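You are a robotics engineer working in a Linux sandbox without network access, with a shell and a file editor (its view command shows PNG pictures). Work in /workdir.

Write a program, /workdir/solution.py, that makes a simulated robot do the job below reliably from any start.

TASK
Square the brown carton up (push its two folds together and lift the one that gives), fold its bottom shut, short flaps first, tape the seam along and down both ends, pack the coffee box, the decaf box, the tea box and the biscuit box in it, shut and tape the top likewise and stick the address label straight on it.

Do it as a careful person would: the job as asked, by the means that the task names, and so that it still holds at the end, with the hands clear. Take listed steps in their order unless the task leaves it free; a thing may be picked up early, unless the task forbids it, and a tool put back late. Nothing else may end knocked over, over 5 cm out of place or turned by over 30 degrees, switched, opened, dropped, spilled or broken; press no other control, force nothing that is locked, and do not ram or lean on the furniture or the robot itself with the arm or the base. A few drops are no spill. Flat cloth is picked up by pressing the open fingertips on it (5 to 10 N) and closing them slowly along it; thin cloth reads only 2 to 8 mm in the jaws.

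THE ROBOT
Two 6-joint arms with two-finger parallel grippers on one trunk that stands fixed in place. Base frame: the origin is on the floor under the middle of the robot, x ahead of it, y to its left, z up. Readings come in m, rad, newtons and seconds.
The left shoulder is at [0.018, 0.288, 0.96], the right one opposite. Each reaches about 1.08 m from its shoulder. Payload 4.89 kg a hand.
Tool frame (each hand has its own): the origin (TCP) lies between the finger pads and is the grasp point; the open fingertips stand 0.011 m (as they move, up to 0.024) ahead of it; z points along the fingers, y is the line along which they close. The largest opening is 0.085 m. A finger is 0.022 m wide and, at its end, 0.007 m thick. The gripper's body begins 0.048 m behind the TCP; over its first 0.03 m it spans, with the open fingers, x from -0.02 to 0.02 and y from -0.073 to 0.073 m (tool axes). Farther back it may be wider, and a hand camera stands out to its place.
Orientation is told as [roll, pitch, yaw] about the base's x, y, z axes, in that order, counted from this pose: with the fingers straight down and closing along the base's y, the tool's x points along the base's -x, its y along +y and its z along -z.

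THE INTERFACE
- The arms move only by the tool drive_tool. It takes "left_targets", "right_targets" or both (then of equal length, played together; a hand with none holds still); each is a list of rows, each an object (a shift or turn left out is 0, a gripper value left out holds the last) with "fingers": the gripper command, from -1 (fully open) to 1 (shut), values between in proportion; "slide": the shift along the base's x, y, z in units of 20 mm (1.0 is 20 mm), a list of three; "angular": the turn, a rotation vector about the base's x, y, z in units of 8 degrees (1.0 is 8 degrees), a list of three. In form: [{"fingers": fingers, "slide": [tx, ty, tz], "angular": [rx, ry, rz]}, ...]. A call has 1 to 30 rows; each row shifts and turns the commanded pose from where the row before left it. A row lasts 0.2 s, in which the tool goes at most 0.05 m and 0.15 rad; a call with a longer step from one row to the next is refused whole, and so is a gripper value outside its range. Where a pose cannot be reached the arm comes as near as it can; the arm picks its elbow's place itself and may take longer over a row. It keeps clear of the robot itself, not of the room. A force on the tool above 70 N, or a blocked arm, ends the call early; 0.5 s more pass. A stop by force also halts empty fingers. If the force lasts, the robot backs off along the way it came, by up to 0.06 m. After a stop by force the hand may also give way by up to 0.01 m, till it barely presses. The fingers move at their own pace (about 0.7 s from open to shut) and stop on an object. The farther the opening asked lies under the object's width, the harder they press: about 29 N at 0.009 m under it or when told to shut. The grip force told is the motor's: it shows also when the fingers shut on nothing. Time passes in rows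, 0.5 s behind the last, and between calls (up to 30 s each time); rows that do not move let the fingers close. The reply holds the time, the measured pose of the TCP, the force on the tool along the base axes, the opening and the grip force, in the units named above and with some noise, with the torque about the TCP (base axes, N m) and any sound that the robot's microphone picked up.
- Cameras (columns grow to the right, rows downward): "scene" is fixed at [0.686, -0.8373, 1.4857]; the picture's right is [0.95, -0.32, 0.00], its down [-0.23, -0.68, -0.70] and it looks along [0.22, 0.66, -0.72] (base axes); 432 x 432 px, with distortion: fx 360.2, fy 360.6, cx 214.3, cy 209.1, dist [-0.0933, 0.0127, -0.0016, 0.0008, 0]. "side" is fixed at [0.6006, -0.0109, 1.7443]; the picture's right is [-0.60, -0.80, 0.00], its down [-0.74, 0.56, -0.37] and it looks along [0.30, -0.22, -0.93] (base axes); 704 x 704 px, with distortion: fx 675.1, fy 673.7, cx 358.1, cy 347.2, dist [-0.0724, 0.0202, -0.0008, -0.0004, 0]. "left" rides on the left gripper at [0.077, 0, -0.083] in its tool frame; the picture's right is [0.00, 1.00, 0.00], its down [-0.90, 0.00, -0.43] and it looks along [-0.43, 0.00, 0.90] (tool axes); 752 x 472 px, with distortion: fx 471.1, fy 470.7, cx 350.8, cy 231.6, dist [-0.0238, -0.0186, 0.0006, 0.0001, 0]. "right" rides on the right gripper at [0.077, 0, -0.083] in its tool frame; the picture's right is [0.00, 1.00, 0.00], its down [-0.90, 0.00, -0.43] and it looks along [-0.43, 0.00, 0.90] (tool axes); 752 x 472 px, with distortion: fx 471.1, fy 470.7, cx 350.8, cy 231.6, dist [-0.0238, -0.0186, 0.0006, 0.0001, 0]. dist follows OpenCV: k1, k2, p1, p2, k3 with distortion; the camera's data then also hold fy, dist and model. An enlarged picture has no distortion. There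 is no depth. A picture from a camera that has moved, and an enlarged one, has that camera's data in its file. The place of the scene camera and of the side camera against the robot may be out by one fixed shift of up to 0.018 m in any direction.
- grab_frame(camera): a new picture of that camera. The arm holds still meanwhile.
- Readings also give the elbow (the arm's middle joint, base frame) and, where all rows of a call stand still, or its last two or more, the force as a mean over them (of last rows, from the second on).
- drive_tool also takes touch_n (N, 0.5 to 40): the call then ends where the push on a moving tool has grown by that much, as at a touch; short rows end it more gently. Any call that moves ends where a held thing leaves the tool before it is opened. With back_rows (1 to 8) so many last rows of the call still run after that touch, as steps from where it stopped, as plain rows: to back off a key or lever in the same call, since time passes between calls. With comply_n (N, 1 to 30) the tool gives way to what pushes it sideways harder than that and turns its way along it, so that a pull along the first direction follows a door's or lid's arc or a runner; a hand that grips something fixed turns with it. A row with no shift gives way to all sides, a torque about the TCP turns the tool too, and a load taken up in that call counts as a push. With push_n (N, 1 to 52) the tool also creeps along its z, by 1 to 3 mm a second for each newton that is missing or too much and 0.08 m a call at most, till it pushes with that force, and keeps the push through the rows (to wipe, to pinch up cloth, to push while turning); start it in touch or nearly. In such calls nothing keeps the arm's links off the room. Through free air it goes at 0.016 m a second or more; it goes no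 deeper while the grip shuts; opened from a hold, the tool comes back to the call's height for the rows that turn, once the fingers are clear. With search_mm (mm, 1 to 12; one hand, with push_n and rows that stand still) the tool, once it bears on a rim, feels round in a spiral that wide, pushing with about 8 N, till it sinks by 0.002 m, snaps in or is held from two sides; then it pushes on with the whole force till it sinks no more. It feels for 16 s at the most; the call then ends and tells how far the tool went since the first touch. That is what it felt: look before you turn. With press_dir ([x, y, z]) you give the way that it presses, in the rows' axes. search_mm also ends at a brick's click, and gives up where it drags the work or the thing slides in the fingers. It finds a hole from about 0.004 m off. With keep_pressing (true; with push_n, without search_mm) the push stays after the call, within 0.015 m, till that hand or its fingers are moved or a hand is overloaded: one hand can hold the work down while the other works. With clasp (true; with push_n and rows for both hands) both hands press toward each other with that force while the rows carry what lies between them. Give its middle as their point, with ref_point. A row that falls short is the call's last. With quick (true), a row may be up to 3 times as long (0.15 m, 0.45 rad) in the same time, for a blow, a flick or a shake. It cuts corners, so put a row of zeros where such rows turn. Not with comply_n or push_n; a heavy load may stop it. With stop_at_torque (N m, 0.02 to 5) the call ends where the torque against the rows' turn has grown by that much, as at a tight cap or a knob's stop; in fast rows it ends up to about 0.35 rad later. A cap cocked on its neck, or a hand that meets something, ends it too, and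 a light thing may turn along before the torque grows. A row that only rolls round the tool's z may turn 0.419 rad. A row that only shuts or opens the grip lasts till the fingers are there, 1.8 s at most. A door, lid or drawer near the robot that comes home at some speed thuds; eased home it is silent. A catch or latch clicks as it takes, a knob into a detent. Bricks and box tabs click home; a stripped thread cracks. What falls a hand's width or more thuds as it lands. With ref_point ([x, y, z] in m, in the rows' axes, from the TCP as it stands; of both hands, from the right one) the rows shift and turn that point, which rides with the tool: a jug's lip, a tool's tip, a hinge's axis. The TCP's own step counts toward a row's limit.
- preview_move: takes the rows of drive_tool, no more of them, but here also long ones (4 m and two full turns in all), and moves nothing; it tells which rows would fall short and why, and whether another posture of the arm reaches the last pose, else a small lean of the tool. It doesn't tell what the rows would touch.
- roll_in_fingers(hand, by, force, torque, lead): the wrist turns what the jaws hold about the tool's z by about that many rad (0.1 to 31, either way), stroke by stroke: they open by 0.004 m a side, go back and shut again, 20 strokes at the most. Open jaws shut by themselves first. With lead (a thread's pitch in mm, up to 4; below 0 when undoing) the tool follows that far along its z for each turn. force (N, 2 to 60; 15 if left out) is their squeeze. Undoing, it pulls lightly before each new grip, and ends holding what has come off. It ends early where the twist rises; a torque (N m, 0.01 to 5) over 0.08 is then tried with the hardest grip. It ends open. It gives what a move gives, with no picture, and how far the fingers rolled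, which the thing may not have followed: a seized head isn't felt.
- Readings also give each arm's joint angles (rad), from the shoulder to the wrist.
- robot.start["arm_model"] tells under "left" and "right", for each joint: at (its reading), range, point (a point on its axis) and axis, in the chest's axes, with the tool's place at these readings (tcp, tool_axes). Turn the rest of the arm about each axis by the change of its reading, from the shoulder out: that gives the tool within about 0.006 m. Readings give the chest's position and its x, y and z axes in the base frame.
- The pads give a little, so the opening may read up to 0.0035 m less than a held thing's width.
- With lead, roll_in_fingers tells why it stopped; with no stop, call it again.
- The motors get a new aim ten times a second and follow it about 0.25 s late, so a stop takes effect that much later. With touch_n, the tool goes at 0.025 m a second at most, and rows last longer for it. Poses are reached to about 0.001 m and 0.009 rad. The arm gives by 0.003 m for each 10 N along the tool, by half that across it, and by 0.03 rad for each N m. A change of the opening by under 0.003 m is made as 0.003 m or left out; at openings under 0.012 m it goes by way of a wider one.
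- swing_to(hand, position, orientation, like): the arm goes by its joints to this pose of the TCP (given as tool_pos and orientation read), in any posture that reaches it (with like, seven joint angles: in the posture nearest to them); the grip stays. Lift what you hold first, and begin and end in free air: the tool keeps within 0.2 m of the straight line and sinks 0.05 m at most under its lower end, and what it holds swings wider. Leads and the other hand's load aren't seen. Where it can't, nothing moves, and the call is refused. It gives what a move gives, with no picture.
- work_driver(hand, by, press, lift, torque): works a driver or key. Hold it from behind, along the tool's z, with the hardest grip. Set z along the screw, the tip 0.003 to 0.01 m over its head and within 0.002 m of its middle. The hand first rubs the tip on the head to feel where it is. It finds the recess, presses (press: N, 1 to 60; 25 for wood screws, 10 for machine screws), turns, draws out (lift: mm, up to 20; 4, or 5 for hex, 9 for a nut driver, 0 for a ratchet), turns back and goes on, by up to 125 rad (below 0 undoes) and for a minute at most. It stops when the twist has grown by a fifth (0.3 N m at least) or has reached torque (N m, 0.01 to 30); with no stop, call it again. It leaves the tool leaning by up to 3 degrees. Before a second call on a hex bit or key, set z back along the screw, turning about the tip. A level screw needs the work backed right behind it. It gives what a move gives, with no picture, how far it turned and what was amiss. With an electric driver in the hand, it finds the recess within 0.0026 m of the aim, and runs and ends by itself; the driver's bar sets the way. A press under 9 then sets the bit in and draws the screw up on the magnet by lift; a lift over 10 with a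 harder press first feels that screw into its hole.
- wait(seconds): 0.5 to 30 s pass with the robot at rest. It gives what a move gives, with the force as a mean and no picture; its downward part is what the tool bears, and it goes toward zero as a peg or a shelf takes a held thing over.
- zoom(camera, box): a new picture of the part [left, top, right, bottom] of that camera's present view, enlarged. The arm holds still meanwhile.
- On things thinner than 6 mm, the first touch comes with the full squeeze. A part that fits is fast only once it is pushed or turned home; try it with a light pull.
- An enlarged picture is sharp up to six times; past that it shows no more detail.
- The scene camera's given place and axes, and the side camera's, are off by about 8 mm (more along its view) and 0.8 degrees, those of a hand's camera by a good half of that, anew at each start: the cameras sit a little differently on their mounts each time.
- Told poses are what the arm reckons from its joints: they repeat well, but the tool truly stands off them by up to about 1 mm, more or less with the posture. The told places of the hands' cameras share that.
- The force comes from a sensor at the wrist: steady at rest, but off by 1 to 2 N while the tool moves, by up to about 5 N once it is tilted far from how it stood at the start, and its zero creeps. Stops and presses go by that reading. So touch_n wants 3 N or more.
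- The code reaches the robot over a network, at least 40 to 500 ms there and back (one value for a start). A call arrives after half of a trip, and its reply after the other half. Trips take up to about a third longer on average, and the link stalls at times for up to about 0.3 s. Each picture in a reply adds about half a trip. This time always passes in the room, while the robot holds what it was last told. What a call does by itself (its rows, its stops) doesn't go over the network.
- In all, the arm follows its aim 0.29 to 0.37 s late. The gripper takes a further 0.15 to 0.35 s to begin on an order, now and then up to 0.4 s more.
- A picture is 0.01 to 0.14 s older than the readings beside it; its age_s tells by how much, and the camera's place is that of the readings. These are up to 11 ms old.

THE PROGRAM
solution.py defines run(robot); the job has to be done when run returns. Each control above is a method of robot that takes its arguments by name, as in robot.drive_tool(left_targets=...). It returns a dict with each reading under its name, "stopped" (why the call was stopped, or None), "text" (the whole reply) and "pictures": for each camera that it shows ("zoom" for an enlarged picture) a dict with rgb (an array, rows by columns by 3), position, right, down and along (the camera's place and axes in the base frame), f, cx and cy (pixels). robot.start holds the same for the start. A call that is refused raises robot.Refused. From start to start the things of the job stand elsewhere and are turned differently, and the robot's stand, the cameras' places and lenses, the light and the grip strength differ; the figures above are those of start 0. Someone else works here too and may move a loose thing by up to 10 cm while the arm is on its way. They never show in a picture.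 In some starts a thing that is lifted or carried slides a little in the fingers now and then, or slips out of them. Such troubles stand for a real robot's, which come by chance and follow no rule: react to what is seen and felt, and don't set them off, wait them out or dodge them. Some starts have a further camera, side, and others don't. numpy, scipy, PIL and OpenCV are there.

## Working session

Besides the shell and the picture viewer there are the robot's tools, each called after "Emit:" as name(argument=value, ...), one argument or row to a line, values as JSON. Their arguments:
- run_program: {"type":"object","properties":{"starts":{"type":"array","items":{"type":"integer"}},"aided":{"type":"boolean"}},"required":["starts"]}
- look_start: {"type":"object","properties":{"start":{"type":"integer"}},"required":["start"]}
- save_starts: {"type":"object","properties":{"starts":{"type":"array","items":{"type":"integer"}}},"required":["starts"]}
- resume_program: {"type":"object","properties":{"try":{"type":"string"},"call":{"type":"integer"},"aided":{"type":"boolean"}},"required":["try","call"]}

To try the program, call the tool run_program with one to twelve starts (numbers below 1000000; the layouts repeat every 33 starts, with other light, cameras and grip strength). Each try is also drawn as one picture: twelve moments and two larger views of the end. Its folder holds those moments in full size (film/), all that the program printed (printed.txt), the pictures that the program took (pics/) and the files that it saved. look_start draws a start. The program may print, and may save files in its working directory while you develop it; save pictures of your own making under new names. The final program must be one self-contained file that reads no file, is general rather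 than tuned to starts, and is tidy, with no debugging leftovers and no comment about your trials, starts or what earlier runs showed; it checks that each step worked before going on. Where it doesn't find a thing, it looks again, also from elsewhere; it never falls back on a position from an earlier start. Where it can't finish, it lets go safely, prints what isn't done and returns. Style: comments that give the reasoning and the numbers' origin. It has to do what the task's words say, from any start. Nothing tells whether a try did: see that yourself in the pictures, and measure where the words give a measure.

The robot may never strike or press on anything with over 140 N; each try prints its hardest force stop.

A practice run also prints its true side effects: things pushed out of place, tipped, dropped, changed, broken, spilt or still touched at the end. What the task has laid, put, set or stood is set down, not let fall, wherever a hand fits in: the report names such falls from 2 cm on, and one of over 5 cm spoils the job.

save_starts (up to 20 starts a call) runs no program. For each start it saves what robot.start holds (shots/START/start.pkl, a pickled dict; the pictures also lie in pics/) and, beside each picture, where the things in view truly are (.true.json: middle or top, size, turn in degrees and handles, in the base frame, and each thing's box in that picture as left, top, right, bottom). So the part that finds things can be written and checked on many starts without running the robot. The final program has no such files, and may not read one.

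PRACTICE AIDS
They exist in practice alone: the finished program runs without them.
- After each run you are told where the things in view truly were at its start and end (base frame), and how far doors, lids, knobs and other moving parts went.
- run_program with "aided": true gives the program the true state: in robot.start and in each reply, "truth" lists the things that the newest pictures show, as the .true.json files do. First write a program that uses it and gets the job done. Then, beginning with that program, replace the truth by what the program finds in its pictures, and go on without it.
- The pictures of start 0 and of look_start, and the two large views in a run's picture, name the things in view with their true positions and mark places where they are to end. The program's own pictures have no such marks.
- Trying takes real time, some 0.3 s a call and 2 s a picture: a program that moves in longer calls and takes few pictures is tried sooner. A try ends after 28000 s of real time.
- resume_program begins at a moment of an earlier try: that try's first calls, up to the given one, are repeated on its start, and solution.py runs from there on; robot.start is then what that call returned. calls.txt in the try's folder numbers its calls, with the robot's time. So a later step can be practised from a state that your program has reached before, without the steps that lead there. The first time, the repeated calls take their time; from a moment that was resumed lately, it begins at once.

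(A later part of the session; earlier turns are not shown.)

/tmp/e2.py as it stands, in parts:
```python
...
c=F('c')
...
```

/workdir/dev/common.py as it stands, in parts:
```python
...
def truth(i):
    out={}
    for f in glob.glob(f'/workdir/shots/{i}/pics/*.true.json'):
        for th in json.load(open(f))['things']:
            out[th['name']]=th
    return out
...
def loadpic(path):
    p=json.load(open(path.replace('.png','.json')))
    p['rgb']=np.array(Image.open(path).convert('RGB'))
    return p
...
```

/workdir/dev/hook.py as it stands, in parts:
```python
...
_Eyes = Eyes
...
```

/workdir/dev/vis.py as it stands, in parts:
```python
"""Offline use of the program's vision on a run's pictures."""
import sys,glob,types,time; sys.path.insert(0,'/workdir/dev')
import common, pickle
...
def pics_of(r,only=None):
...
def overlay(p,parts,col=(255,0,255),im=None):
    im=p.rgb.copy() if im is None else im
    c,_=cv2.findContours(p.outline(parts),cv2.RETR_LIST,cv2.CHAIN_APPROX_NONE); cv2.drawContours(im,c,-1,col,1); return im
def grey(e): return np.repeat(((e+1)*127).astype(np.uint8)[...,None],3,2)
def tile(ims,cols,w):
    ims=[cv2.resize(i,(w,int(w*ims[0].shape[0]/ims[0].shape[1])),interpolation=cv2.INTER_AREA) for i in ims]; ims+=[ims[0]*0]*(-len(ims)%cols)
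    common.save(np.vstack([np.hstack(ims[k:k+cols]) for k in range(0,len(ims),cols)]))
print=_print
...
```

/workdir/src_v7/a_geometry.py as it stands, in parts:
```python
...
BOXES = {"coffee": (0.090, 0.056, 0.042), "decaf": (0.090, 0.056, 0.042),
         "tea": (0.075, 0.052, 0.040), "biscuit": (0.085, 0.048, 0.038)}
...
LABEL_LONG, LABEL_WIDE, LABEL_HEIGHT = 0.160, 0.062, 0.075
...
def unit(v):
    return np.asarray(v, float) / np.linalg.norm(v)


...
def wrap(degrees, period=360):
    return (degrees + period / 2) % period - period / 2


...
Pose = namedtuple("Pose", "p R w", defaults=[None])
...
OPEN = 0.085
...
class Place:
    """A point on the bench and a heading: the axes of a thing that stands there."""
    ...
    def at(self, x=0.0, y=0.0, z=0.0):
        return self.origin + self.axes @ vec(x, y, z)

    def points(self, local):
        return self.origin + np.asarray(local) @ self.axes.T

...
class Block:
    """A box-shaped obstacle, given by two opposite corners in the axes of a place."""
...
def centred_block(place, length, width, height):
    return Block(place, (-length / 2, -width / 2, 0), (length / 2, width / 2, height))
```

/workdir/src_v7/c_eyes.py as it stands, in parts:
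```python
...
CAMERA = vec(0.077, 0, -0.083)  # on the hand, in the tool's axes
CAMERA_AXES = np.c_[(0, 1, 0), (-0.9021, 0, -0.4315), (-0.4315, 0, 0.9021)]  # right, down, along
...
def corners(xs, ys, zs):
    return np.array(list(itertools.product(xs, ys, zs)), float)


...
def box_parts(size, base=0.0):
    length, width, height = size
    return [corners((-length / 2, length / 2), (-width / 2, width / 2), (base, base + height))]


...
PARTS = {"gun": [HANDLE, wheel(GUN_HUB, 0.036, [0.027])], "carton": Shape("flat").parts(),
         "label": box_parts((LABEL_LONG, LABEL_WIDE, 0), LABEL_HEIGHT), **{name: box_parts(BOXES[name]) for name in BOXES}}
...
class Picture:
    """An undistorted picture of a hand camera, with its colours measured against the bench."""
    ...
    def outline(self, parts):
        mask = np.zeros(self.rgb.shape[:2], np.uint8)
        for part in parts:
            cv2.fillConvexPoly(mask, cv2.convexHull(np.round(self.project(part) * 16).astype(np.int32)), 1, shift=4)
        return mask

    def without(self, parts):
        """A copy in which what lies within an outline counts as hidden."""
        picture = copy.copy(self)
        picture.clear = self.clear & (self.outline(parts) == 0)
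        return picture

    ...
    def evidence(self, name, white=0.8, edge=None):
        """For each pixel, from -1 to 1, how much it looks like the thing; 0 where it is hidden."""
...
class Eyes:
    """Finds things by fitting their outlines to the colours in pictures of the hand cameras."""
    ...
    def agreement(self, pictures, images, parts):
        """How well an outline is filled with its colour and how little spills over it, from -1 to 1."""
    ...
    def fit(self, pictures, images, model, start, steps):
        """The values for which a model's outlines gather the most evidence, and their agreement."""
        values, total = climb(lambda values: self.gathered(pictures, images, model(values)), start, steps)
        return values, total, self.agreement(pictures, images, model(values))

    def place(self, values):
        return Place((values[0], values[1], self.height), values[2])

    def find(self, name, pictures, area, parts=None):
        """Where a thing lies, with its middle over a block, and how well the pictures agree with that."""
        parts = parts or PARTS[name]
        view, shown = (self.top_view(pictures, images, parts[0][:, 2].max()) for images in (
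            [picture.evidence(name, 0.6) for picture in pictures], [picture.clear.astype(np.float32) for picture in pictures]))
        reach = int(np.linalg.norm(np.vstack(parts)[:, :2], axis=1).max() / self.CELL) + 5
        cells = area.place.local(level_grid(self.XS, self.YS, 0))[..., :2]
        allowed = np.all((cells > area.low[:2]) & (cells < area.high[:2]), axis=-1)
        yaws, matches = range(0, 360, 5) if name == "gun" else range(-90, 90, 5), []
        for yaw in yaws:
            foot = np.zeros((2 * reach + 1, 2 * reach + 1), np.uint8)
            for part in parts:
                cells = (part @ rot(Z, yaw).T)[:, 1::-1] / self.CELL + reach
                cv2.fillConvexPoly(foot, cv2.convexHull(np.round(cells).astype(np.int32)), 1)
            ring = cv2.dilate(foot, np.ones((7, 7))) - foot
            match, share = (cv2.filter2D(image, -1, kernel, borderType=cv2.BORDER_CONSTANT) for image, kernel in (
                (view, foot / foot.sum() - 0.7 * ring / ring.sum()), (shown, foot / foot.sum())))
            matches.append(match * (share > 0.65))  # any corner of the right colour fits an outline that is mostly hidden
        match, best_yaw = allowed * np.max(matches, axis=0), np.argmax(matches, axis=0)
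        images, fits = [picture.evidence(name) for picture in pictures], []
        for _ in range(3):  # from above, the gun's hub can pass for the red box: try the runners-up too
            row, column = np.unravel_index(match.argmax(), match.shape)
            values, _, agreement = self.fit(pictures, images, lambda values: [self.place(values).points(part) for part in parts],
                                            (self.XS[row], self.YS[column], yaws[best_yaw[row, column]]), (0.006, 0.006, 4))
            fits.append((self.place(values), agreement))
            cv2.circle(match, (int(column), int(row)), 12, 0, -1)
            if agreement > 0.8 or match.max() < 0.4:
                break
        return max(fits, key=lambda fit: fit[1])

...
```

```bash
cd /workdir && cat > dev/lab.py <<'EOF'
"""Test bed for finding the label on its feeder, on the pictures of all whole runs."""
import sys,json,os; sys.path.insert(0,'/workdir/dev')
from vis import *
LAY=pickle.load(open('/workdir/dev/lay2.pkl','rb'))
def load(f):
    d=common.loadpic(f); hand='left' if 'left' in f else 'right'
    R=np.c_[d['right'],d['down'],d['along']]@CAMERA_AXES.T
    pose=Pose(np.array(d['position'])-R@CAMERA,R,OPEN)
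    return Picture(hand,d,np.zeros(6),pose,[])
def cases(pattern='0[45689]*'):
    for d in sorted(glob.glob('/workdir/runs/'+pattern)):
        if '_start' not in d or 'from' in d: continue
        try: n=int(d.split('_start')[1])
        except ValueError: continue
        L=LAY[n%33]; true=Place((*L['label'][:2],0.74),L['label'][2])
        fs=[f for f in sorted(glob.glob(d+'/pics/*.png')) if not os.path.basename(f).startswith('000') and ('left' in f or 'right' in f)]
        close=[]
        for f in fs[7:]:
            j=json.load(open(f[:-4]+'.json'))
            if np.linalg.norm(true.at(-0.17,0,0.3)-j['position'])<0.04 and abs(np.dot(j['along'],unit(true.at(z=0.075)-j['position']))-1)<0.01: close.append(f)
        yield d,L,true,fs[:7],close
EOF
cat > /tmp/t2.py <<'EOF'
import sys; sys.path.insert(0,'/workdir/dev')
from lab import *
eyes=_Eyes(None)
ims=[]
for d,L,true,sv,close in cases('060_start335'):
    for f in close+[d+'/pics/410_left.png']:
        p=load(f); area=centred_block(Place(true.origin,0),0.3,0.3,0)
        pl,ag=eyes.find('label',[p],area); print(f,pl,ag)
        e=p.evidence('label')
        print('true fit',eyes.fit([p],[e],lambda v:[eyes.place(v).points(q) for q in PARTS['label']],(*true.origin[:2],true.yaw),(0.006,0.006,4)))
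        ims+=[overlay(p,[pl.points(q) for q in PARTS['label']]),grey(e)]
tile(ims,2,700)
EOF
python3 /tmp/t2.py
```

```text
Traceback (most recent call last):
  File "/tmp/t2.py", line 3, in <module>
    eyes=_Eyes(None)
         ^^^^^
NameError: name '_Eyes' is not defined. Did you mean: 'Eyes'?
```

View /workdir/m.png

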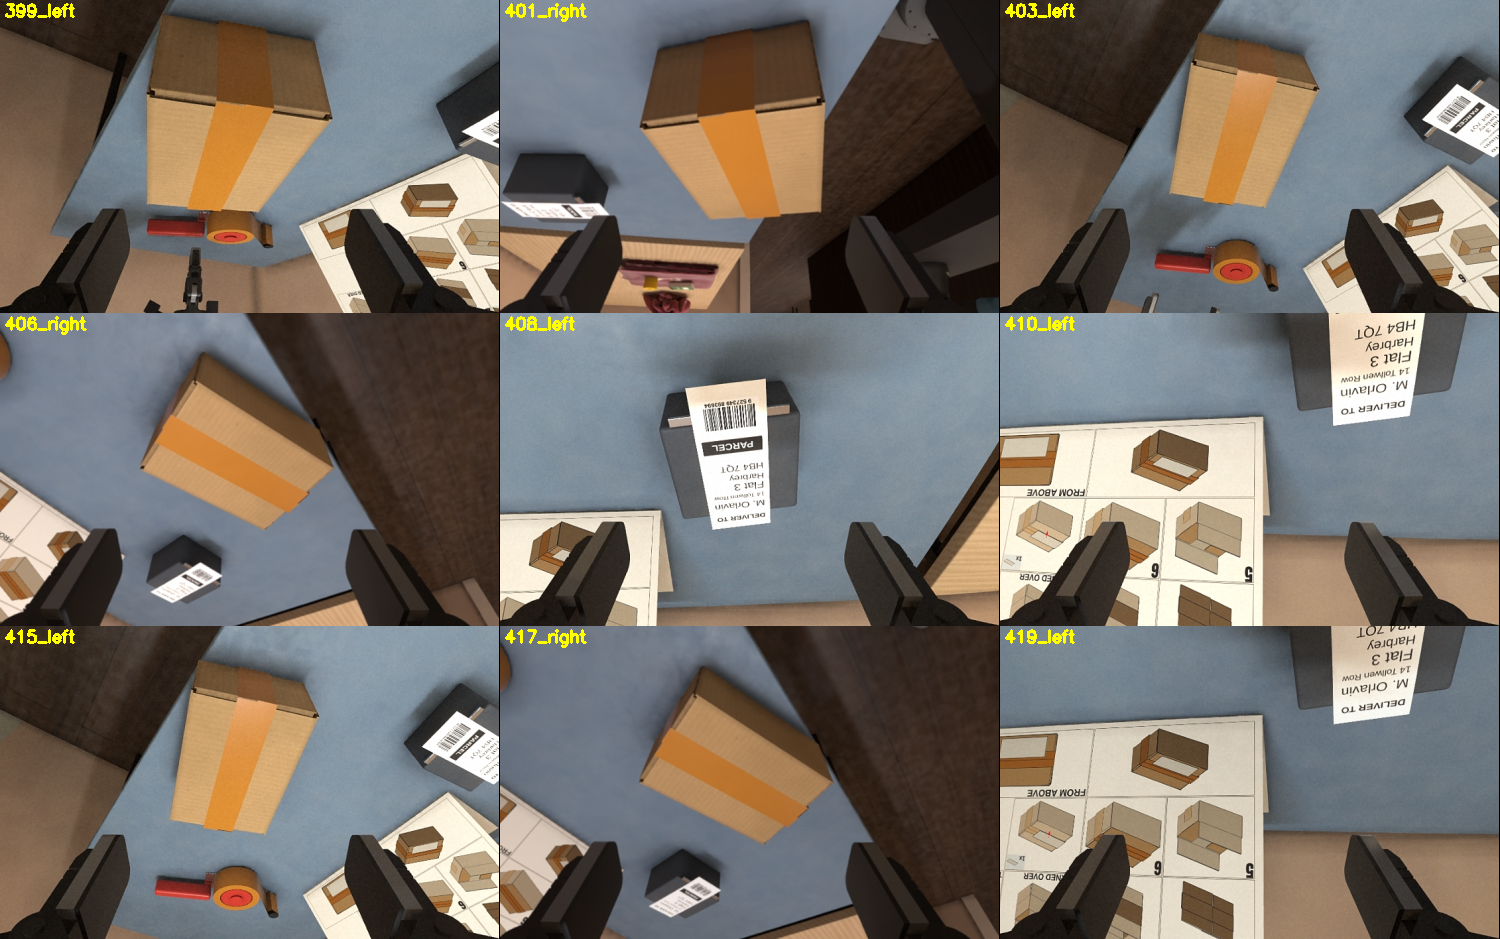

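```bash
cd /workdir && sed -i 's/_Eyes(None)/Eyes(None)/' /tmp/t2.py && python3 /tmp/t2.py
```

```text
/workdir/runs/060_start335/pics/408_left.png (1.051 0.013 -6.4) 0.7532510757446289
true fit (array([0.915, 0.124, 9.   ]), 11951.481693446638, 0.7519943714141846)
/workdir/runs/060_start335/pics/410_left.png (0.914 0.123 7.8) 0.847147524356842
true fit (array([0.914, 0.123, 7.75 ]), 15305.748574018478, 0.8471478223800659)
```

View /workdir/m.png

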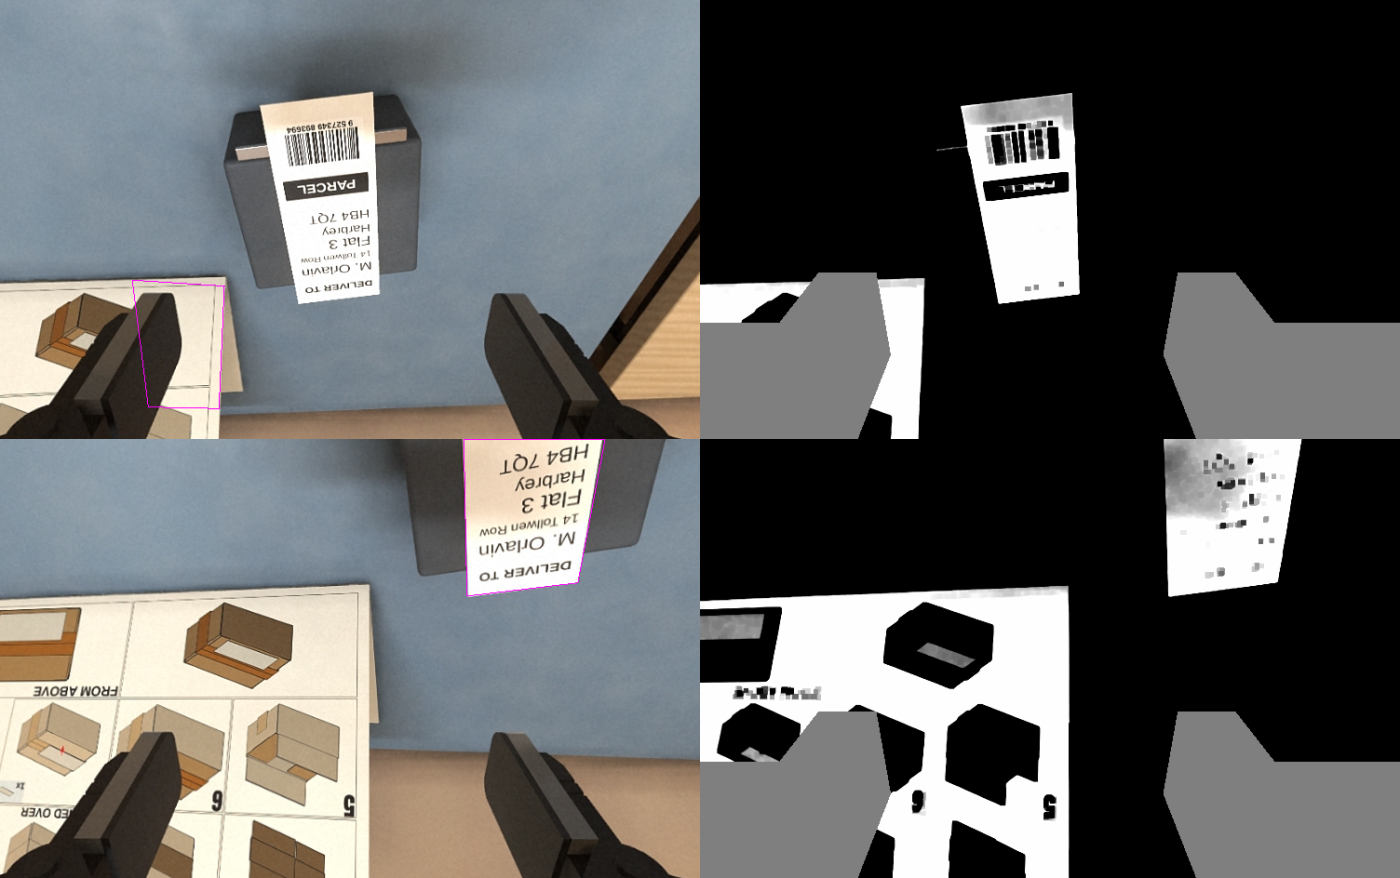

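```bash
cd /workdir && cp -r src src_v7b 2>/dev/null; rm -rf src_v7b; cat > /tmp/t3.py <<'EOF'
import sys; sys.path.insert(0,'/workdir/dev')
from lab import *
from multiprocessing import Pool
eyes=Eyes(None)
def flank(ps,pl):
    out=[]
    for s in (1,-1):
        part=[pl.points(corners((-0.03,0.05),(s*0.038,s*0.05),[LABEL_HEIGHT]))]
        ms=[(p.outline(part)>0)&p.clear for p in ps]
        l=np.concatenate([p.light[m] for p,m in zip(ps,ms)]); c=np.concatenate([p.chroma[m] for p,m in zip(ps,ms)])
        out+=[np.median(l),np.percentile(l,90),np.median(c)] if len(l) else [9,9,9]
    return out
def one(c):
    d,L,true,sv,close=c; o=[]
    for kind,fs in [('sv',sv)]+[('cl',[f]) for f in close[:1]]:
        if len(fs)==0: continue
        ps=[load(f) for f in fs]; es=[p.evidence('label') for p in ps]
        v,_,ag=eyes.fit(ps,es,lambda v:[eyes.place(v).points(q) for q in PARTS['label']],(*true.origin[:2],true.yaw),(0.006,0.006,4))
        o.append((os.path.basename(d),kind,ag,*flank(ps,eyes.place(v))))
    return o
C=[c for c in cases('0*') if c[0].split('/')[-1]>='047' and len(c[3])==7]
with Pool(2) as P: R=[r for o in P.map(one,C) for r in o]
pickle.dump(R,open('/tmp/fl.pkl','wb'))
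for kind in('sv','cl'):
    A=np.array([r[2:] for r in R if r[1]==kind]); print(kind,len(A)); print(np.percentile(A,[0,5,50,95,100],axis=0).round(2))
    for r in sorted([r for r in R if r[1]==kind],key=lambda r:-max(r[3],r[6]))[:5]: print(r[0],np.round(r[2:],2))
EOF
time python3 /tmp/t3.py
```

```text
sv 82
[[-1.   -0.4  -0.36  0.14 -0.42 -0.36  0.12]
 [ 0.59 -0.37 -0.32  0.15 -0.39 -0.34  0.14]
 [ 0.73 -0.33 -0.27  0.16 -0.36 -0.29  0.16]
 [ 0.81 -0.29  0.32  0.18 -0.32  0.1   0.18]
 [ 0.83  9.    9.    9.    9.    9.    9.  ]]
056_start57 [-1.  9.  9.  9.  9.  9.  9.]
055_start57 [ 0.73 -0.29 -0.24  0.16 -0.27 -0.19  0.16]
048_start33 [ 0.61 -0.28  0.39  0.14 -0.33 -0.25  0.12]
047_start33 [ 0.61 -0.28  0.32  0.14 -0.33 -0.23  0.13]
060_start300 [ 0.67 -0.29 -0.05  0.15 -0.29 -0.23  0.14]
cl 67
[[ 0.7  -0.46 -0.44  0.14 -0.47 -0.44  0.12]
 [ 0.75 -0.42 -0.4   0.14 -0.45 -0.43  0.13]
 [ 0.82 -0.37 -0.34  0.16 -0.38 -0.36  0.15]
 [ 0.86 -0.33 -0.3   0.17 -0.3  -0.28  0.17]
 [ 0.91 -0.28 -0.26  0.18 -0.28 -0.26  0.18]]
060_start318 [ 0.86 -0.32 -0.3   0.14 -0.28 -0.26  0.14]
048_start33 [ 0.82 -0.28 -0.26  0.14 -0.31 -0.28  0.12]
058_start201 [ 0.81 -0.33 -0.3   0.15 -0.28 -0.27  0.14]
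047_start33 [ 0.81 -0.28 -0.26  0.14 -0.31 -0.29  0.12]
060_start300 [ 0.83 -0.34 -0.31  0.14 -0.29 -0.28  0.14]
real	0m22.067s
user	0m30.437s
sys	0m3.351s
```

```bash
cd /workdir && cat > /tmp/t4.py <<'EOF'
import glob,re,numpy as np
ag={}
for d in sorted(glob.glob('/workdir/runs/*/log.txt')):
    if d.split('/')[-2]<'048': continue
    for l in open(d):
        m=re.match(r'   find (\w+) \((.*?)\) err (-?\d+),(-?\d+),(\S+) (\S+) ?(\[.*\])?',l)
        if not m: continue
        n,a,e,sz=m.group(1),float(m.group(6)),np.hypot(int(m.group(3)),int(m.group(4))),m.group(7)
        ag.setdefault((n,bool(sz)),[]).append((a,e))
        if e>35 and a>0.45: print(d.split('/')[-2],l.strip())
for k,v in ag.items():
    v=np.array(v); g=v[v[:,1]<8,0]
    if not k[1]: print(k,len(v),np.percentile(g,[0,5,50]).round(2))
EOF
python3 /tmp/t4.py
```

```text
048_start46 find gun (1.215 -0.478 14.0) err 17,-91,-51.0 0.63
048_start46 find gun (1.218 -0.478 11.0) err 20,-91,-54.0 0.63
048_start46 find gun (1.223 -0.480 5.8) err 25,-93,-59.2 0.61
053_start50 find gun (0.858 -0.540 194.2) err -15,32,-0.8 0.88 [126 22 43]
053_start50 find gun (0.856 -0.539 14.0) err -16,32,-1.0 0.47 [126 22 43]
053_start50 find gun (0.863 -0.538 14.8) err -9,34,-0.2 0.83 [104 22 43]
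054_start50 find gun (0.853 -0.544 194.9) err -21,30,-0.1 0.9 [126 22 43]
054_start50 find gun (0.747 -0.546 356.8) err -127,32,-18.2 0.57 [126 22 43]
054_start50 find gun (0.862 -0.538 14.0) err -12,39,-1.0 0.89 [104 22 43]
054_start50 find gun (0.855 -0.536 193.4) err -14,33,-0.6 0.91 [126 22 43]
054_start50 find gun (0.858 -0.535 14.0) err -11,34,0.0 0.83 [104 22 43]
055_start57 find gun (0.829 -0.362 251.5) err 23,99,-20.5 0.47 [126 22 43]
055_start57 find gun (0.829 -0.361 252.0) err 24,99,-20.0 0.47 [126 22 43]
055_start57 find gun (0.829 -0.361 251.8) err 24,99,-20.2 0.47 [126 22 43]
055_start58 find gun (0.686 -0.636 192.8) err -35,-7,-0.2 0.83 [104 22 43]
055_start64 find tea (0.921 0.188 -11.4) err 56,143,-11.4 0.54 [75 40 52]
055_start64 find tea (0.921 0.188 -11.4) err 56,143,-11.4 0.54 [75 40 52]
055_start64 find tea (0.921 0.187 -11.4) err 56,142,-11.4 0.54 [75 40 52]
055_start64 find tea (0.921 0.188 -11.4) err 56,143,-11.4 0.54 [75 40 52]
055_start64 find tea (0.921 0.188 -11.2) err 56,143,-11.2 0.55 [75 40 52]
055_start64 find tea (0.920 0.188 -11.6) err 55,143,-11.6 0.55 [75 40 52]
055_start64 find tea (0.918 0.188 -11.5) err 53,143,-11.5 0.55 [75 40 52]
055_start64 find tea (0.920 0.188 -11.1) err 55,143,-11.1 0.55 [75 40 52]
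055_start64 find tea (0.920 0.188 -11.5) err 55,143,-11.5 0.55 [75 40 52]
055_start64 find tea (0.904 0.163 -11.5) err 39,118,-11.5 0.65 [75 52 92]
055_start64 find tea (0.899 0.162 -11.0) err 34,117,-11.0 0.5 [75 40 104]
055_start64 find tea (0.920 0.188 -11.2) err 56,144,-11.2 0.55 [75 40 52]
055_start64 find tea (0.921 0.187 -11.9) err 57,143,-11.9 0.53 [75 40 52]
055_start64 find tea (0.921 0.187 -10.9) err 57,143,-10.9 0.56 [75 40 52]
055_start64 find tea (0.904 0.163 -11.2) err 40,119,-11.2 0.65 [75 52 92]
055_start64 find tea (0.898 0.162 -11.1) err 34,118,-11.1 0.5 [75 40 104]
057_start105 find decaf (0.709 0.257 -49.1) err -281,52,44.9 0.74 [90 56 82]
057_start114 find coffee (0.828 -0.563 -67.9) err -7,196,-67.9 0.57 [56 42 90]
057_start117 find label (1.054 -0.031 -15.1) err 136,-140,-13.1 0.85
057_start117 find label (1.081 -0.039 -9.5) err 163,-148,-7.5 0.57
057_start117 find label (1.086 -0.040 -6.5) err 168,-149,-4.5 0.55
059_start230 find coffee (0.979 -0.617 -84.0) err 62,-695,3.0 0.53
('carton', False) 50 [0.94 0.95 0.97]
('label', False) 104 [0.72 0.78 0.83]
('coffee', False) 50 [0.85 0.86 0.92]
('decaf', False) 50 [0.67 0.71 0.86]
('tea', False) 50 [0.7  0.74 0.81]
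('biscuit', False) 50 [0.63 0.65 0.75]
('gun', False) 81 [0.93 0.94 0.95]
```

```bash
cd /workdir && cp -r src src_v7_copy && diff -r src src_v7 && rm -rf src_v7_copy; cat > /tmp/t5.py <<'EOF'
import sys; sys.path.insert(0,'/workdir/dev')
from lab import *
from multiprocessing import Pool
eyes=Eyes(None)
def one(c):
    d,L,true,sv,close=c; o=[]
    for f in close[:1]:
        p=load(f); area=centred_block(Place(true.origin,0),0.4,0.4,0)
        q=p.without([true.points(box_parts((LABEL_LONG + 0.01, LABEL_WIDE + 0.01, 0), LABEL_HEIGHT)[0])])
        for n in ('tea','biscuit'):
            pl,ag=eyes.find(n,[q],area); o.append((round(ag,2),os.path.basename(d),n,str(pl)))
    return o
C=[c for c in cases('0*') if c[0].split('/')[-1]>='057']
with Pool(2) as P: R=[r for o in P.map(one,C) for r in o]
print(len(R))
for r in sorted(R)[::-1][:14]: print(r)
EOF
time python3 /tmp/t5.py; sed -n 260,440p src/d_job.py
```

```text
84
(0.72, '060_start315', 'tea', '(1.079 -0.058 80.4)')
(0.71, '060_start315', 'biscuit', '(1.097 -0.048 -14.5)')
(0.69, '057_start117', 'tea', '(1.093 -0.047 -13.4)')
(0.63, '060_start309', 'tea', '(1.102 0.106 -18.0)')
(0.63, '058_start210', 'tea', '(1.093 0.109 -21.5)')
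(0.63, '058_start203', 'tea', '(1.095 0.002 -6.0)')
(0.62, '060_start335', 'biscuit', '(1.086 0.010 -5.0)')
(0.62, '060_start309', 'biscuit', '(1.107 0.106 -20.2)')
(0.62, '058_start210', 'biscuit', '(1.098 0.109 -21.8)')
(0.62, '058_start203', 'biscuit', '(1.101 0.003 -4.8)')
(0.61, '059_start217', 'tea', '(1.100 -0.026 75.8)')
(0.57, '057_start117', 'biscuit', '(1.106 -0.049 -14.1)')
(0.56, '059_start217', 'biscuit', '(1.097 -0.030 77.5)')
(0.55, '060_start318', 'biscuit', '(1.096 -0.160 -22.0)')
        return centred_block(self.carton, 2 * HALF_WIDE, 2 * HALF_LONG, 0)

    def in_carton(self, box):
        return self.shape.kind == "upright" and bool(np.all(np.abs(self.carton.local(box.place.origin)[:2]) < (HALF_WIDE, HALF_LONG)))

    def box_grasps(self, name, upright=False, box=None, spare=0.0):
        """For each hand that can take a box across its width, its best pose in the box's axes; the better hand first.

        The hand stands 12 mm off the middle toward its camera, which is what lets it set the box
        near the carton's end, and takes only the top 22 mm, which keeps its knuckles high.
        """
        place, (_, width, height) = box = box or self.boxes[name]
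        around, scored = self.obstacles(name), []
        # Other boxes give way a little and open flaps more; each time that the hand has met something, it asks for more room.
        tight = spare + 0.004 * min(self.bumps[name], 2) - (0.012 if self.in_carton(box) else 0.002)
        leans = [(0, 0)] if upright else itertools.product((0, 12, -12, 24, -24, 36, -36), (0, 6, -6, 12, -12))
        for (pitch, tilt), spin, hand, wider in itertools.product(leans, (0, 180), HANDS, (0.02, 0.012)):
            axes = rot(Z, spin) @ rot(X, tilt) @ rot(Y, pitch) @ DOWN
            grasp = tip_at(rot(Z, spin) @ vec(-0.012, 0, height - 0.022), axes, width)._replace(w=width + wider)
            pose = place.pose(grasp)
            if in_reach(hand, pose, 0.012 + spare) and in_reach(hand, moved(pose, Z * 0.06), 0.006 + spare):
                balls = arm_balls(hand, pose)
                room = min(block.gap(balls) for block in around)
                if room > tight:
                    scored.append((min(room, 0.006) * 1000 + wider * 100 - abs(pitch) / 8 - abs(tilt) / 2
                                   - abs(posture(hand, pose).q[5]) / 3, hand, grasp))
        grasps = {}
        for _, hand, grasp in sorted(scored, key=lambda entry: -entry[0]):
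            grasps.setdefault(hand, grasp)
        return grasps

    def take_box(self, name, hand, upright=False):
        """Look at a box from close by and lift it. Tells whether it is in the hand."""
        arms, before = self.arms, self.boxes[name]
        length, width, height = before.size
        lift = 0.2 if self.in_carton(before) else 0.06
        pose = before.place.pose(self.box_grasps(name, upright)[hand])
        self.travel(hand, self.above(hand, pose._replace(w=OPEN), lift + 0.09), room=0.2)
        box = self.find_box(name, [self.snap(hand)], [(centred_block(before.place, 0.25, 0.25, 0), before.place.origin[2] - self.eyes.height)])
        if box:
            self.boxes[name] = box
            grasp = self.box_grasps(name, upright).get(hand)
            if grasp is None or box.size != before.size or not box.place.near(before.place, 0.025, 20, 180):
                return False
            pose = box.place.pose(grasp)
            self.travel(hand, self.above(hand, pose, lift - 0.015), room=0.08)
            blocked = arms.follow({hand: [moved(pose, Z * 0.045), pose]}, step=0.005, touch=8)
            core = corners((-1, 0, 1), (-1, 1), (0, 1)) * (length / 2 - 0.012, width / 2 - 0.012, height - 0.024) + Z * 0.012
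            # 4 mm under its width holds the box with little more than the least force of the jaws.
            taken = not blocked and arms.take(hand, width, width - 0.004, np.c_[(core - grasp.p) @ grasp.R, np.full(len(core), 0.014)])
            self.bumps[name] = self.bumps[name] + 1 if blocked else 0
            if taken:
                self.carried = Carried(name, hand, grasp._replace(w=width - 0.004), self.boxes.pop(name))
                pose = pose._replace(w=width - 0.004)
            else:
                arms.grip(hand, pose.w)
            arms.follow({hand: [moved(arms.aim[hand], Z * 0.03), self.above(hand, pose, lift)]}, step=0.015)
            if taken:
                return True
        self.boxes[name] = self.search_box(name, before.place.origin)
        return False

    def set_down(self, pose, opening, force=3.5, lowest=0.05):
        """Lower what is carried until it stands, at a pose of the hand or at most so much lower, and open."""
        arms, hand = self.arms, self.carried.hand
        stands = arms.feel(hand, pose, -Z, force=force) is not None or arms.shift(hand, -Z * 0.04, step=0.004, touch=force)
        if not stands or arms.aim[hand].p[2] < pose.p[2] - lowest:
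            raise Trouble(f"the {self.carried.name} does not come to stand where it should")
        arms.load[hand] = self.carried = None
        arms.grip(hand, opening)

    def free_places(self, length, width, near, keep_clear=(), but=None):
        """Places on the bench where there is room for a rectangle, the nearest first."""
        around = self.obstacles(but)[1:] + [centred_block(self.carton, 0.15, 0.22, 0.1), *keep_clear,
                                            Block(self.gun_home or self.gun, (-0.08, -0.08, 0), (0.24, 0.14, 0.1))]  # where the gun swings
        xs, ys = np.arange(0.06, 0.34, 0.015), np.arange(self.bench.low[1] + 0.06, self.bench.high[1] - 0.055, 0.015)
        points = sorted((self.bench.place.at(x, y) for x in xs for y in ys), key=lambda p: np.linalg.norm(p - near))
        for point, yaw in itertools.product(points, (0, 90, 180, 270)):
            outline = centred_block(Place(point, yaw), length, width, 0).foot()
            if all(block.gap(outline) > 0 for block in around):
                yield Place(point, yaw)

    def parking(self, carried, keep_clear):
        """The nearest place for a box where it can be taken upright again, and the hand's pose there; or None.

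        A box that has tumbled is set on its edge, tipped past its balance, so that it ends flat.
        """
        name, hand, grasp, box = carried
        length, width, height = box.size
        if box.tumbled:
            tip = rot(X, 50)
            grasp, width = Pose(tip @ (grasp.p + Y * width / 2) + Y * height / 2, tip @ grasp.R, grasp.w), height
        around = self.obstacles(name)
        for place in self.free_places(length + 0.016, width + 0.05, box.place.origin, keep_clear, but=name):
            pose = place.pose(grasp)
            if (in_reach(hand, moved(pose, Z * 0.06), 0.025) and is_free(hand, pose._replace(w=box.size[1] + 0.02), around)
                    and self.box_grasps(name, True, Box(place, BOXES[name]), spare=0.01)):
                return place, pose
        return None

    def move_box(self, name, keep_clear):
        """Put a box out of the way, flat on the bench and where it can be taken upright."""
        grasps = self.box_grasps(name)
        if not grasps:
            return self.drag_box(name)
        hand = next((hand for hand, grasp in grasps.items()
                     if self.parking(Carried(name, hand, grasp, self.boxes[name]), keep_clear)), None)
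        if hand is None:
            raise Trouble(f"no room for the {name} box")
        if self.take_box(name, hand):
            self.park_box(keep_clear)

    def park_box(self, keep_clear):
        name, hand, grasp, box = self.carried
        place, pose = self.parking(self.carried, keep_clear) or (box.place, box.place.pose(grasp))
        self.travel(hand, moved(pose, Z * 0.05), room=0.08, step=0.03)
        self.set_down(pose, box.size[1] + 0.016)
        self.boxes[name] = Box(place, BOXES[name])
        self.arms.shift(hand, Z * 0.02 - pose.R[:, 2] * 0.045, step=0.015)
        if box.tumbled:
            self.boxes[name] = self.search_box(name, place.origin)

    def drag_box(self, name):
        """Draw a box that lies too far off nearer, with a fingertip on its top."""
        place, size = box = self.boxes[name]
        hand = min(HANDS, key=lambda h: np.linalg.norm(place.origin - SHOULDER[h]))
        outline, around = box.block().foot(), self.obstacles(name)[1:]
        back = unit((SHOULDER[hand] - place.origin) * (1, 1, 0))
        way = max((rot(Z, angle) @ back * 0.07 for angle in (0, 20, -20, 40, -40, 60, -60)),
                  key=lambda by: min(0.01, *(block.gap(outline + (*(by * share), 0))
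                                             for block in around for share in (0.5, 1))))
        top = place.at(z=size[2]) - back * 0.008
        pose = tip_at(top, leaning_to_reach(hand, [top + Z * 0.04], DOWN, 0.0), 0.0)
        self.travel(hand, moved(pose, Z * 0.04), room=0.15)
        if self.arms.feel(hand, moved(pose, Z * 0.005), -Z) is not None:
            self.arms.shift(hand, -Z * 0.003, step=0.003)
            self.arms.shift(hand, way, step=0.008)
        self.arms.shift(hand, Z * 0.04)
        self.boxes[name], self.bumps[name] = self.search_box(name, place.origin + way), 0

    def clear(self, zones):
        """Move the boxes out of some blocks of the bench, and lay those flat that have tumbled."""
        for _ in range(14):
            gaps = {name: min(zone.gap(box.block().foot()) for zone in zones) for name, box in self.boxes.items()}
            amiss = [name for name, box in self.boxes.items()
                     if gaps[name] <= 0 or box.tumbled or box.place.origin[2] > self.eyes.height + 0.003]
            if not amiss:
                return
            self.move_box(min(amiss, key=lambda name: (not self.box_grasps(name), gaps[name])), zones)
        raise Trouble("the boxes stay in the way")

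    def work_zone(self):
        """Room for the flat carton at the work spot and for the fingers at its folds; later, for it to stand."""
        if self.shape.kind == "upright":
            return centred_block(self.carton, 0.17, 0.24, 0.1)
        return Block(self.spot, (-0.14, -0.31, 0), (0.14, 0.19, 0.1))

    def seat(self):
        """The end of the carton where the next box goes, and the height of its underside."""
        return (1, -1)[len(self.packed) % 2], 2 * CARD + (BOXES["coffee"][2] if len(self.packed) >= 2 else 0)

    def lies_well(self, box):
        """Whether a box in the carton lies low enough, and leaves room for those still to come."""
        side, floor = self.seat()
        x, y, z = self.carton.local(box.place.points(box_parts(box.size)[0])).T
        aside = (side * y).min() > -0.003
        if len(self.packed) >= 2:
            return z.max() < HALF_SHUT + SHORT_HINGE and (len(self.packed) == 3 or aside)
        return not box.tumbled and z.min() < floor + 0.01 and aside and abs(x.mean()) < 0.02

    def put_in(self):
        """Set the carried box on its seat, and see how it has come to lie."""
        name, hand, grasp, _ = self.carried
        arms, (side, floor) = self.arms, self.seat()
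        # The camera goes toward the carton's middle; the boxes' ends stay 10 mm apart.
        place = Place(self.carton.at(0, side * 0.05, floor), self.carton.yaw - side * 90 * np.sign(grasp.R[0, 0]))
        pose, rim = place.pose(grasp), HALF_SHUT + HALF_TUBE - floor
        self.travel(hand, self.above(hand, pose, rim + 0.025), room=0.15, step=0.03)
        if arms.follow({hand: [self.above(hand, pose, rim - 0.07), moved(pose, Z * 0.03)]}, step=0.005, touch=8):
            raise Trouble(f"the {name} box does not go in")
        self.set_down(pose, BOXES[name][1] + 0.012, lowest=floor - CARD)  # any lower, it would stand on the bench
real	0m25.898s
user	0m48.982s
sys	0m0.817s
```

```bash
cd /workdir && cat > /tmp/t6.py <<'EOF'
import sys; sys.path.insert(0,'/workdir/dev')
from lab import *
from multiprocessing import Pool
def one(d):
    o=[]
    try: P=pics_of(os.path.basename(d),lambda n,t: any(w in t['where'] for w in('take_box','put_in','views','survey','overview')))
    except Exception as e: return []
    eyes=Eyes(None)
    for n,p in P.items():
        for name in BOXES:
            t=p.truth.get(name+' box')
            if not t: continue
            c=np.array(t['centre']); h=BOXES[name][2]
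            pl=Place((c[0],c[1],c[2]-h/2),t['yaw']); parts=[pl.points(q) for q in PARTS[name]]
            full=p.outline(parts)>0; m=full&p.clear
            if m.sum()<800 or m.sum()<0.8*full.sum(): continue
            ag=eyes.agreement([p],[p.evidence(name)],parts)
            if ag<0.55: continue
            own=(p.evidence(name,0)[m]>0).mean()
            o.append((round(own,2),round(ag,2),os.path.basename(d),n,name,p.where[-14:]))
    return o
D=[d for d in sorted(glob.glob('/workdir/runs/05[79]*'))]
with Pool(2) as P: R=[r for o in P.map(one,D) for r in o]
print(len(R))
for r in sorted(R)[:14]: print(r)
print(np.percentile([r[0] for r in R],[0,1,5,25,50]))
EOF
time python3 /tmp/t6.py
```

```text
953
(np.float64(0.0), 0.57, '059_start221', 269, 'coffee', 'ck>put_in:1327')
(np.float64(0.0), 0.58, '059_start226', 240, 'coffee', 'ck>put_in:1327')
(np.float64(0.0), 0.65, '059_start218', 245, 'coffee', 'ck>put_in:1327')
(np.float64(0.0), 0.67, '059_start223', 274, 'coffee', 'ck>put_in:1327')
(np.float64(0.11), 0.68, '059_start221', 256, 'decaf', 'ck>put_in:1327')
(np.float64(0.11), 0.7, '057_start123', 243, 'decaf', 'ck>put_in:1318')
(np.float64(0.11), 0.73, '059_start226', 227, 'decaf', 'ck>put_in:1327')
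(np.float64(0.14), 0.75, '059_start228', 239, 'decaf', 'ck>put_in:1327')
(np.float64(0.16), 0.68, '059_start221', 269, 'tea', 'ck>put_in:1327')
(np.float64(0.16), 0.77, '059_start218', 245, 'tea', 'ck>put_in:1327')
(np.float64(0.17), 0.71, '059_start217', 231, 'decaf', 'ck>put_in:1327')
(np.float64(0.18), 0.78, '057_start105', 249, 'decaf', 'ck>put_in:1318')
(np.float64(0.2), 0.76, '057_start105', 210, 'biscuit', 'iews>look:1009')
(np.float64(0.21), 0.65, '059_start215', 229, 'decaf', 'ck>put_in:1327')
[0.    0.165 0.37  0.54  0.64 ]
real	0m17.294s
user	0m30.641s
sys	0m1.986s
```

```bash
cd /workdir && cat dev/ed.py && python3 - <<'EOF'
import sys; sys.path.insert(0,'/workdir/dev')
p='/workdir/src/c_eyes.py'; s=open(p).read()
old='''    def find(self, name, pictures, area, parts=None):
'''
new='''    def is_no_paper(self, name, pictures, place, parts):
        """Whether a fit is more than a corner of the instruction sheet, which is as white as the label or a glaring box.

        The label has the feeder on both sides, which is darker than the bench by a quarter or more.
        A box shows its own colour over at least a tenth of its outline. Half of either is asked for.
        """
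        def within(images, outline):
            return np.concatenate([image[(picture.outline(map(place.points, outline)) > 0) & picture.clear]
                                   for picture, image in zip(pictures, images)])

        if name == "label":
            flanks = (within([picture.light for picture in pictures],
                             [corners((-0.03, 0.05), (side * 0.038, side * 0.05), [LABEL_HEIGHT])]) for side in (1, -1))
            return all(np.sum(light < -0.14) > 0.5 * len(light) for light in flanks)
        colour = within([picture.evidence(name, white=0) for picture in pictures], parts)
        return np.sum(colour > 0) > 0.05 * len(colour)

    def find(self, name, pictures, area, parts=None):
'''
assert s.count(old)==1; s=s.replace(old,new)
old='''            fits.append((self.place(values), agreement))
            cv2.circle(match'''
new='''            place = self.place(values)
            agreement = agreement if self.is_no_paper(name, pictures, place, parts) else -1.0
            fits.append((place, agreement))
            cv2.circle(match'''
assert s.count(old)==1; s=s.replace(old,new)
open(p,'w').write(s)
EOF
python3 /tmp/t2.py; python3 /tmp/t5.py
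cat > /tmp/t7.py <<'EOF'
import sys; sys.path.insert(0,'/workdir/dev')
from lab import *
from multiprocessing import Pool
eyes=Eyes(None)
def one(c):
    d,L,true,sv,close=c; o=[]
    bench=Block(Place((L['edge'],0,0.74),0),(0,L['right'],-0.04),(0.8,L['left'],0))
    for kind,fs,area in [('sv',sv,bench)]+[('cl',[f],centred_block(Place(true.origin,0),0.3,0.3,0)) for f in close[:1]]+[('cl-wide',[f],bench) for f in close[:1]]:
        ps=[load(f) for f in fs]
        pl,ag=eyes.find('label',ps,area); o.append((os.path.basename(d),kind,ag,np.linalg.norm(pl.origin-true.origin),abs(wrap(pl.yaw-true.yaw))))
    return o
C=[c for c in cases('0*') if c[0].split('/')[-1]>='047' and len(c[3])==7 and '056' not in c[0]]
with Pool(2) as P: R=[r for o in P.map(one,C) for r in o]
for kind in('sv','cl','cl-wide'):
    A=np.array([r[2:] for r in R if r[1]==kind]); print(kind,len(A)); print(np.percentile(A,[0,5,50,95,100],axis=0).round(3))
    for r in R:
        if r[1]==kind and (r[2]<0.6 or r[3]>0.015): print(r)
EOF
time python3 /tmp/t7.py
```

```text
class F:
    def __init__(s,n):
        import glob; s.p=n if '/' in n else glob.glob(f'/workdir/src/{n}_*.py')[0]; s.s=open(s.p).read()
    def rep(s,a,b,n=1):
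        assert s.s.count(a)==n,(s.s.count(a),a); s.s=s.s.replace(a,b); s.save()
    def between(s,a,b,new):
        i=s.s.index(a); j=s.s.index(b,i); s.s=s.s[:i]+new+s.s[j:]; s.save()
    def save(s): open(s.p,'w').write(s.s)
/workdir/runs/060_start335/pics/408_left.png (0.915 0.124 8.6) 0.7524523735046387
true fit (array([0.915, 0.124, 9.   ]), 11951.481693446638, 0.7519943714141846)
/workdir/runs/060_start335/pics/410_left.png (0.914 0.123 7.8) 0.847147524356842
true fit (array([0.914, 0.123, 7.75 ]), 15305.748574018478, 0.8471478223800659)
84
(-1.0, '060_start335', 'tea', '(1.090 0.008 -4.9)')
(-1.0, '060_start335', 'biscuit', '(1.086 0.010 -5.0)')
(-1.0, '060_start331', 'tea', '(1.008 -0.145 -95.4)')
(-1.0, '060_start331', 'biscuit', '(1.008 -0.136 -100.0)')
(-1.0, '060_start327', 'tea', '(0.300 -1.100 -90.0)')
(-1.0, '060_start327', 'biscuit', '(0.300 -1.100 -90.0)')
(-1.0, '060_start324', 'tea', '(1.098 -0.094 85.2)')
(-1.0, '060_start324', 'biscuit', '(1.095 -0.084 -89.0)')
(-1.0, '060_start321', 'tea', '(0.300 -1.100 -90.0)')
(-1.0, '060_start321', 'biscuit', '(0.300 -1.100 -90.0)')
(-1.0, '060_start318', 'tea', '(1.094 -0.160 -21.1)')
(-1.0, '060_start318', 'biscuit', '(1.096 -0.160 -22.0)')
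(-1.0, '060_start315', 'tea', '(1.079 -0.058 80.4)')
(-1.0, '060_start315', 'biscuit', '(1.097 -0.048 -14.5)')
sv 81
[[0.539 0.    0.   ]
 [0.597 0.001 0.   ]
 [0.731 0.004 0.375]
 [0.81  0.008 1.5  ]
 [0.828 0.011 3.5  ]]
('048_start60', 'sv', 0.5881990194320679, np.float64(0.011004438025179343), 1.875)
('057_start131', 'sv', 0.5974231958389282, np.float64(0.00895125689498402), 0.0)
('058_start200', 'sv', 0.5906954407691956, np.float64(0.004609772228646715), 0.0)
('058_start210', 'sv', 0.5389383435249329, np.float64(0.005762215285808873), 0.75)
('059_start226', 'sv', 0.580319881439209, np.float64(0.006508708109142026), 3.5)
cl 67
[[0.73  0.001 0.   ]
 [0.753 0.002 0.   ]
 [0.823 0.004 0.25 ]
 [0.863 0.008 0.75 ]
 [0.906 0.01  1.125]]
cl-wide 67
[[0.73  0.001 0.   ]
 [0.753 0.002 0.   ]
 [0.823 0.004 0.25 ]
 [0.863 0.008 0.75 ]
 [0.906 0.01  1.125]]
real	1m11.573s
user	2m7.613s
sys	0m1.688s
```

```bash
cd /workdir && cat dev/tapes.py && python3 dev/tapes.py 060 165 10
```

```text
"""tapes.py RUNPREFIX [cell] : end views of all strips, one row per run"""
import sys,glob,json,cv2,numpy as np,os
rows=[]; cell=int(sys.argv[2]) if len(sys.argv)>2 else 230
for d in sorted(glob.glob('/workdir/runs/'+sys.argv[1]+'*')):
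    ims=[]; fs=sorted(f for f in glob.glob(d+'/pics/*.json') if 'true' not in f and ('left' in f or 'right' in f))
    for f in fs:
        j=json.load(open(f)); a=j['along']; z=j['position'][2]
        if abs(a[1])>0.6 and -0.7<a[2]<-0.35 and (abs(z-1.009)<0.01 or abs(z-1.08)<0.01):
            im=cv2.imread(f[:-5]+'.png')[20:350,190:520]; ims.append(cv2.resize(im[::-1,::-1],(cell,cell),interpolation=cv2.INTER_AREA).copy())
    fin=cv2.imread([f for f in sorted(glob.glob(d+'/pics/*.png')) if ('left' in f or 'right' in f)][-1])[:,140:612]
    ims.append(cv2.resize(fin[::-1,::-1],(cell,cell),interpolation=cv2.INTER_AREA).copy())
    for k,im in enumerate(ims): cv2.putText(im,d.split('start')[1]+f'.{k}',(3,14),0,0.5,(255,255,0),2)
    rows+=ims
cols=int(sys.argv[3]) if len(sys.argv)>3 else 10
rows+=[rows[0]*0]*(-len(rows)%cols)
cv2.imwrite('/workdir/m.png',np.vstack([np.hstack(rows[i:i+cols]) for i in range(0,len(rows),cols)]))
```

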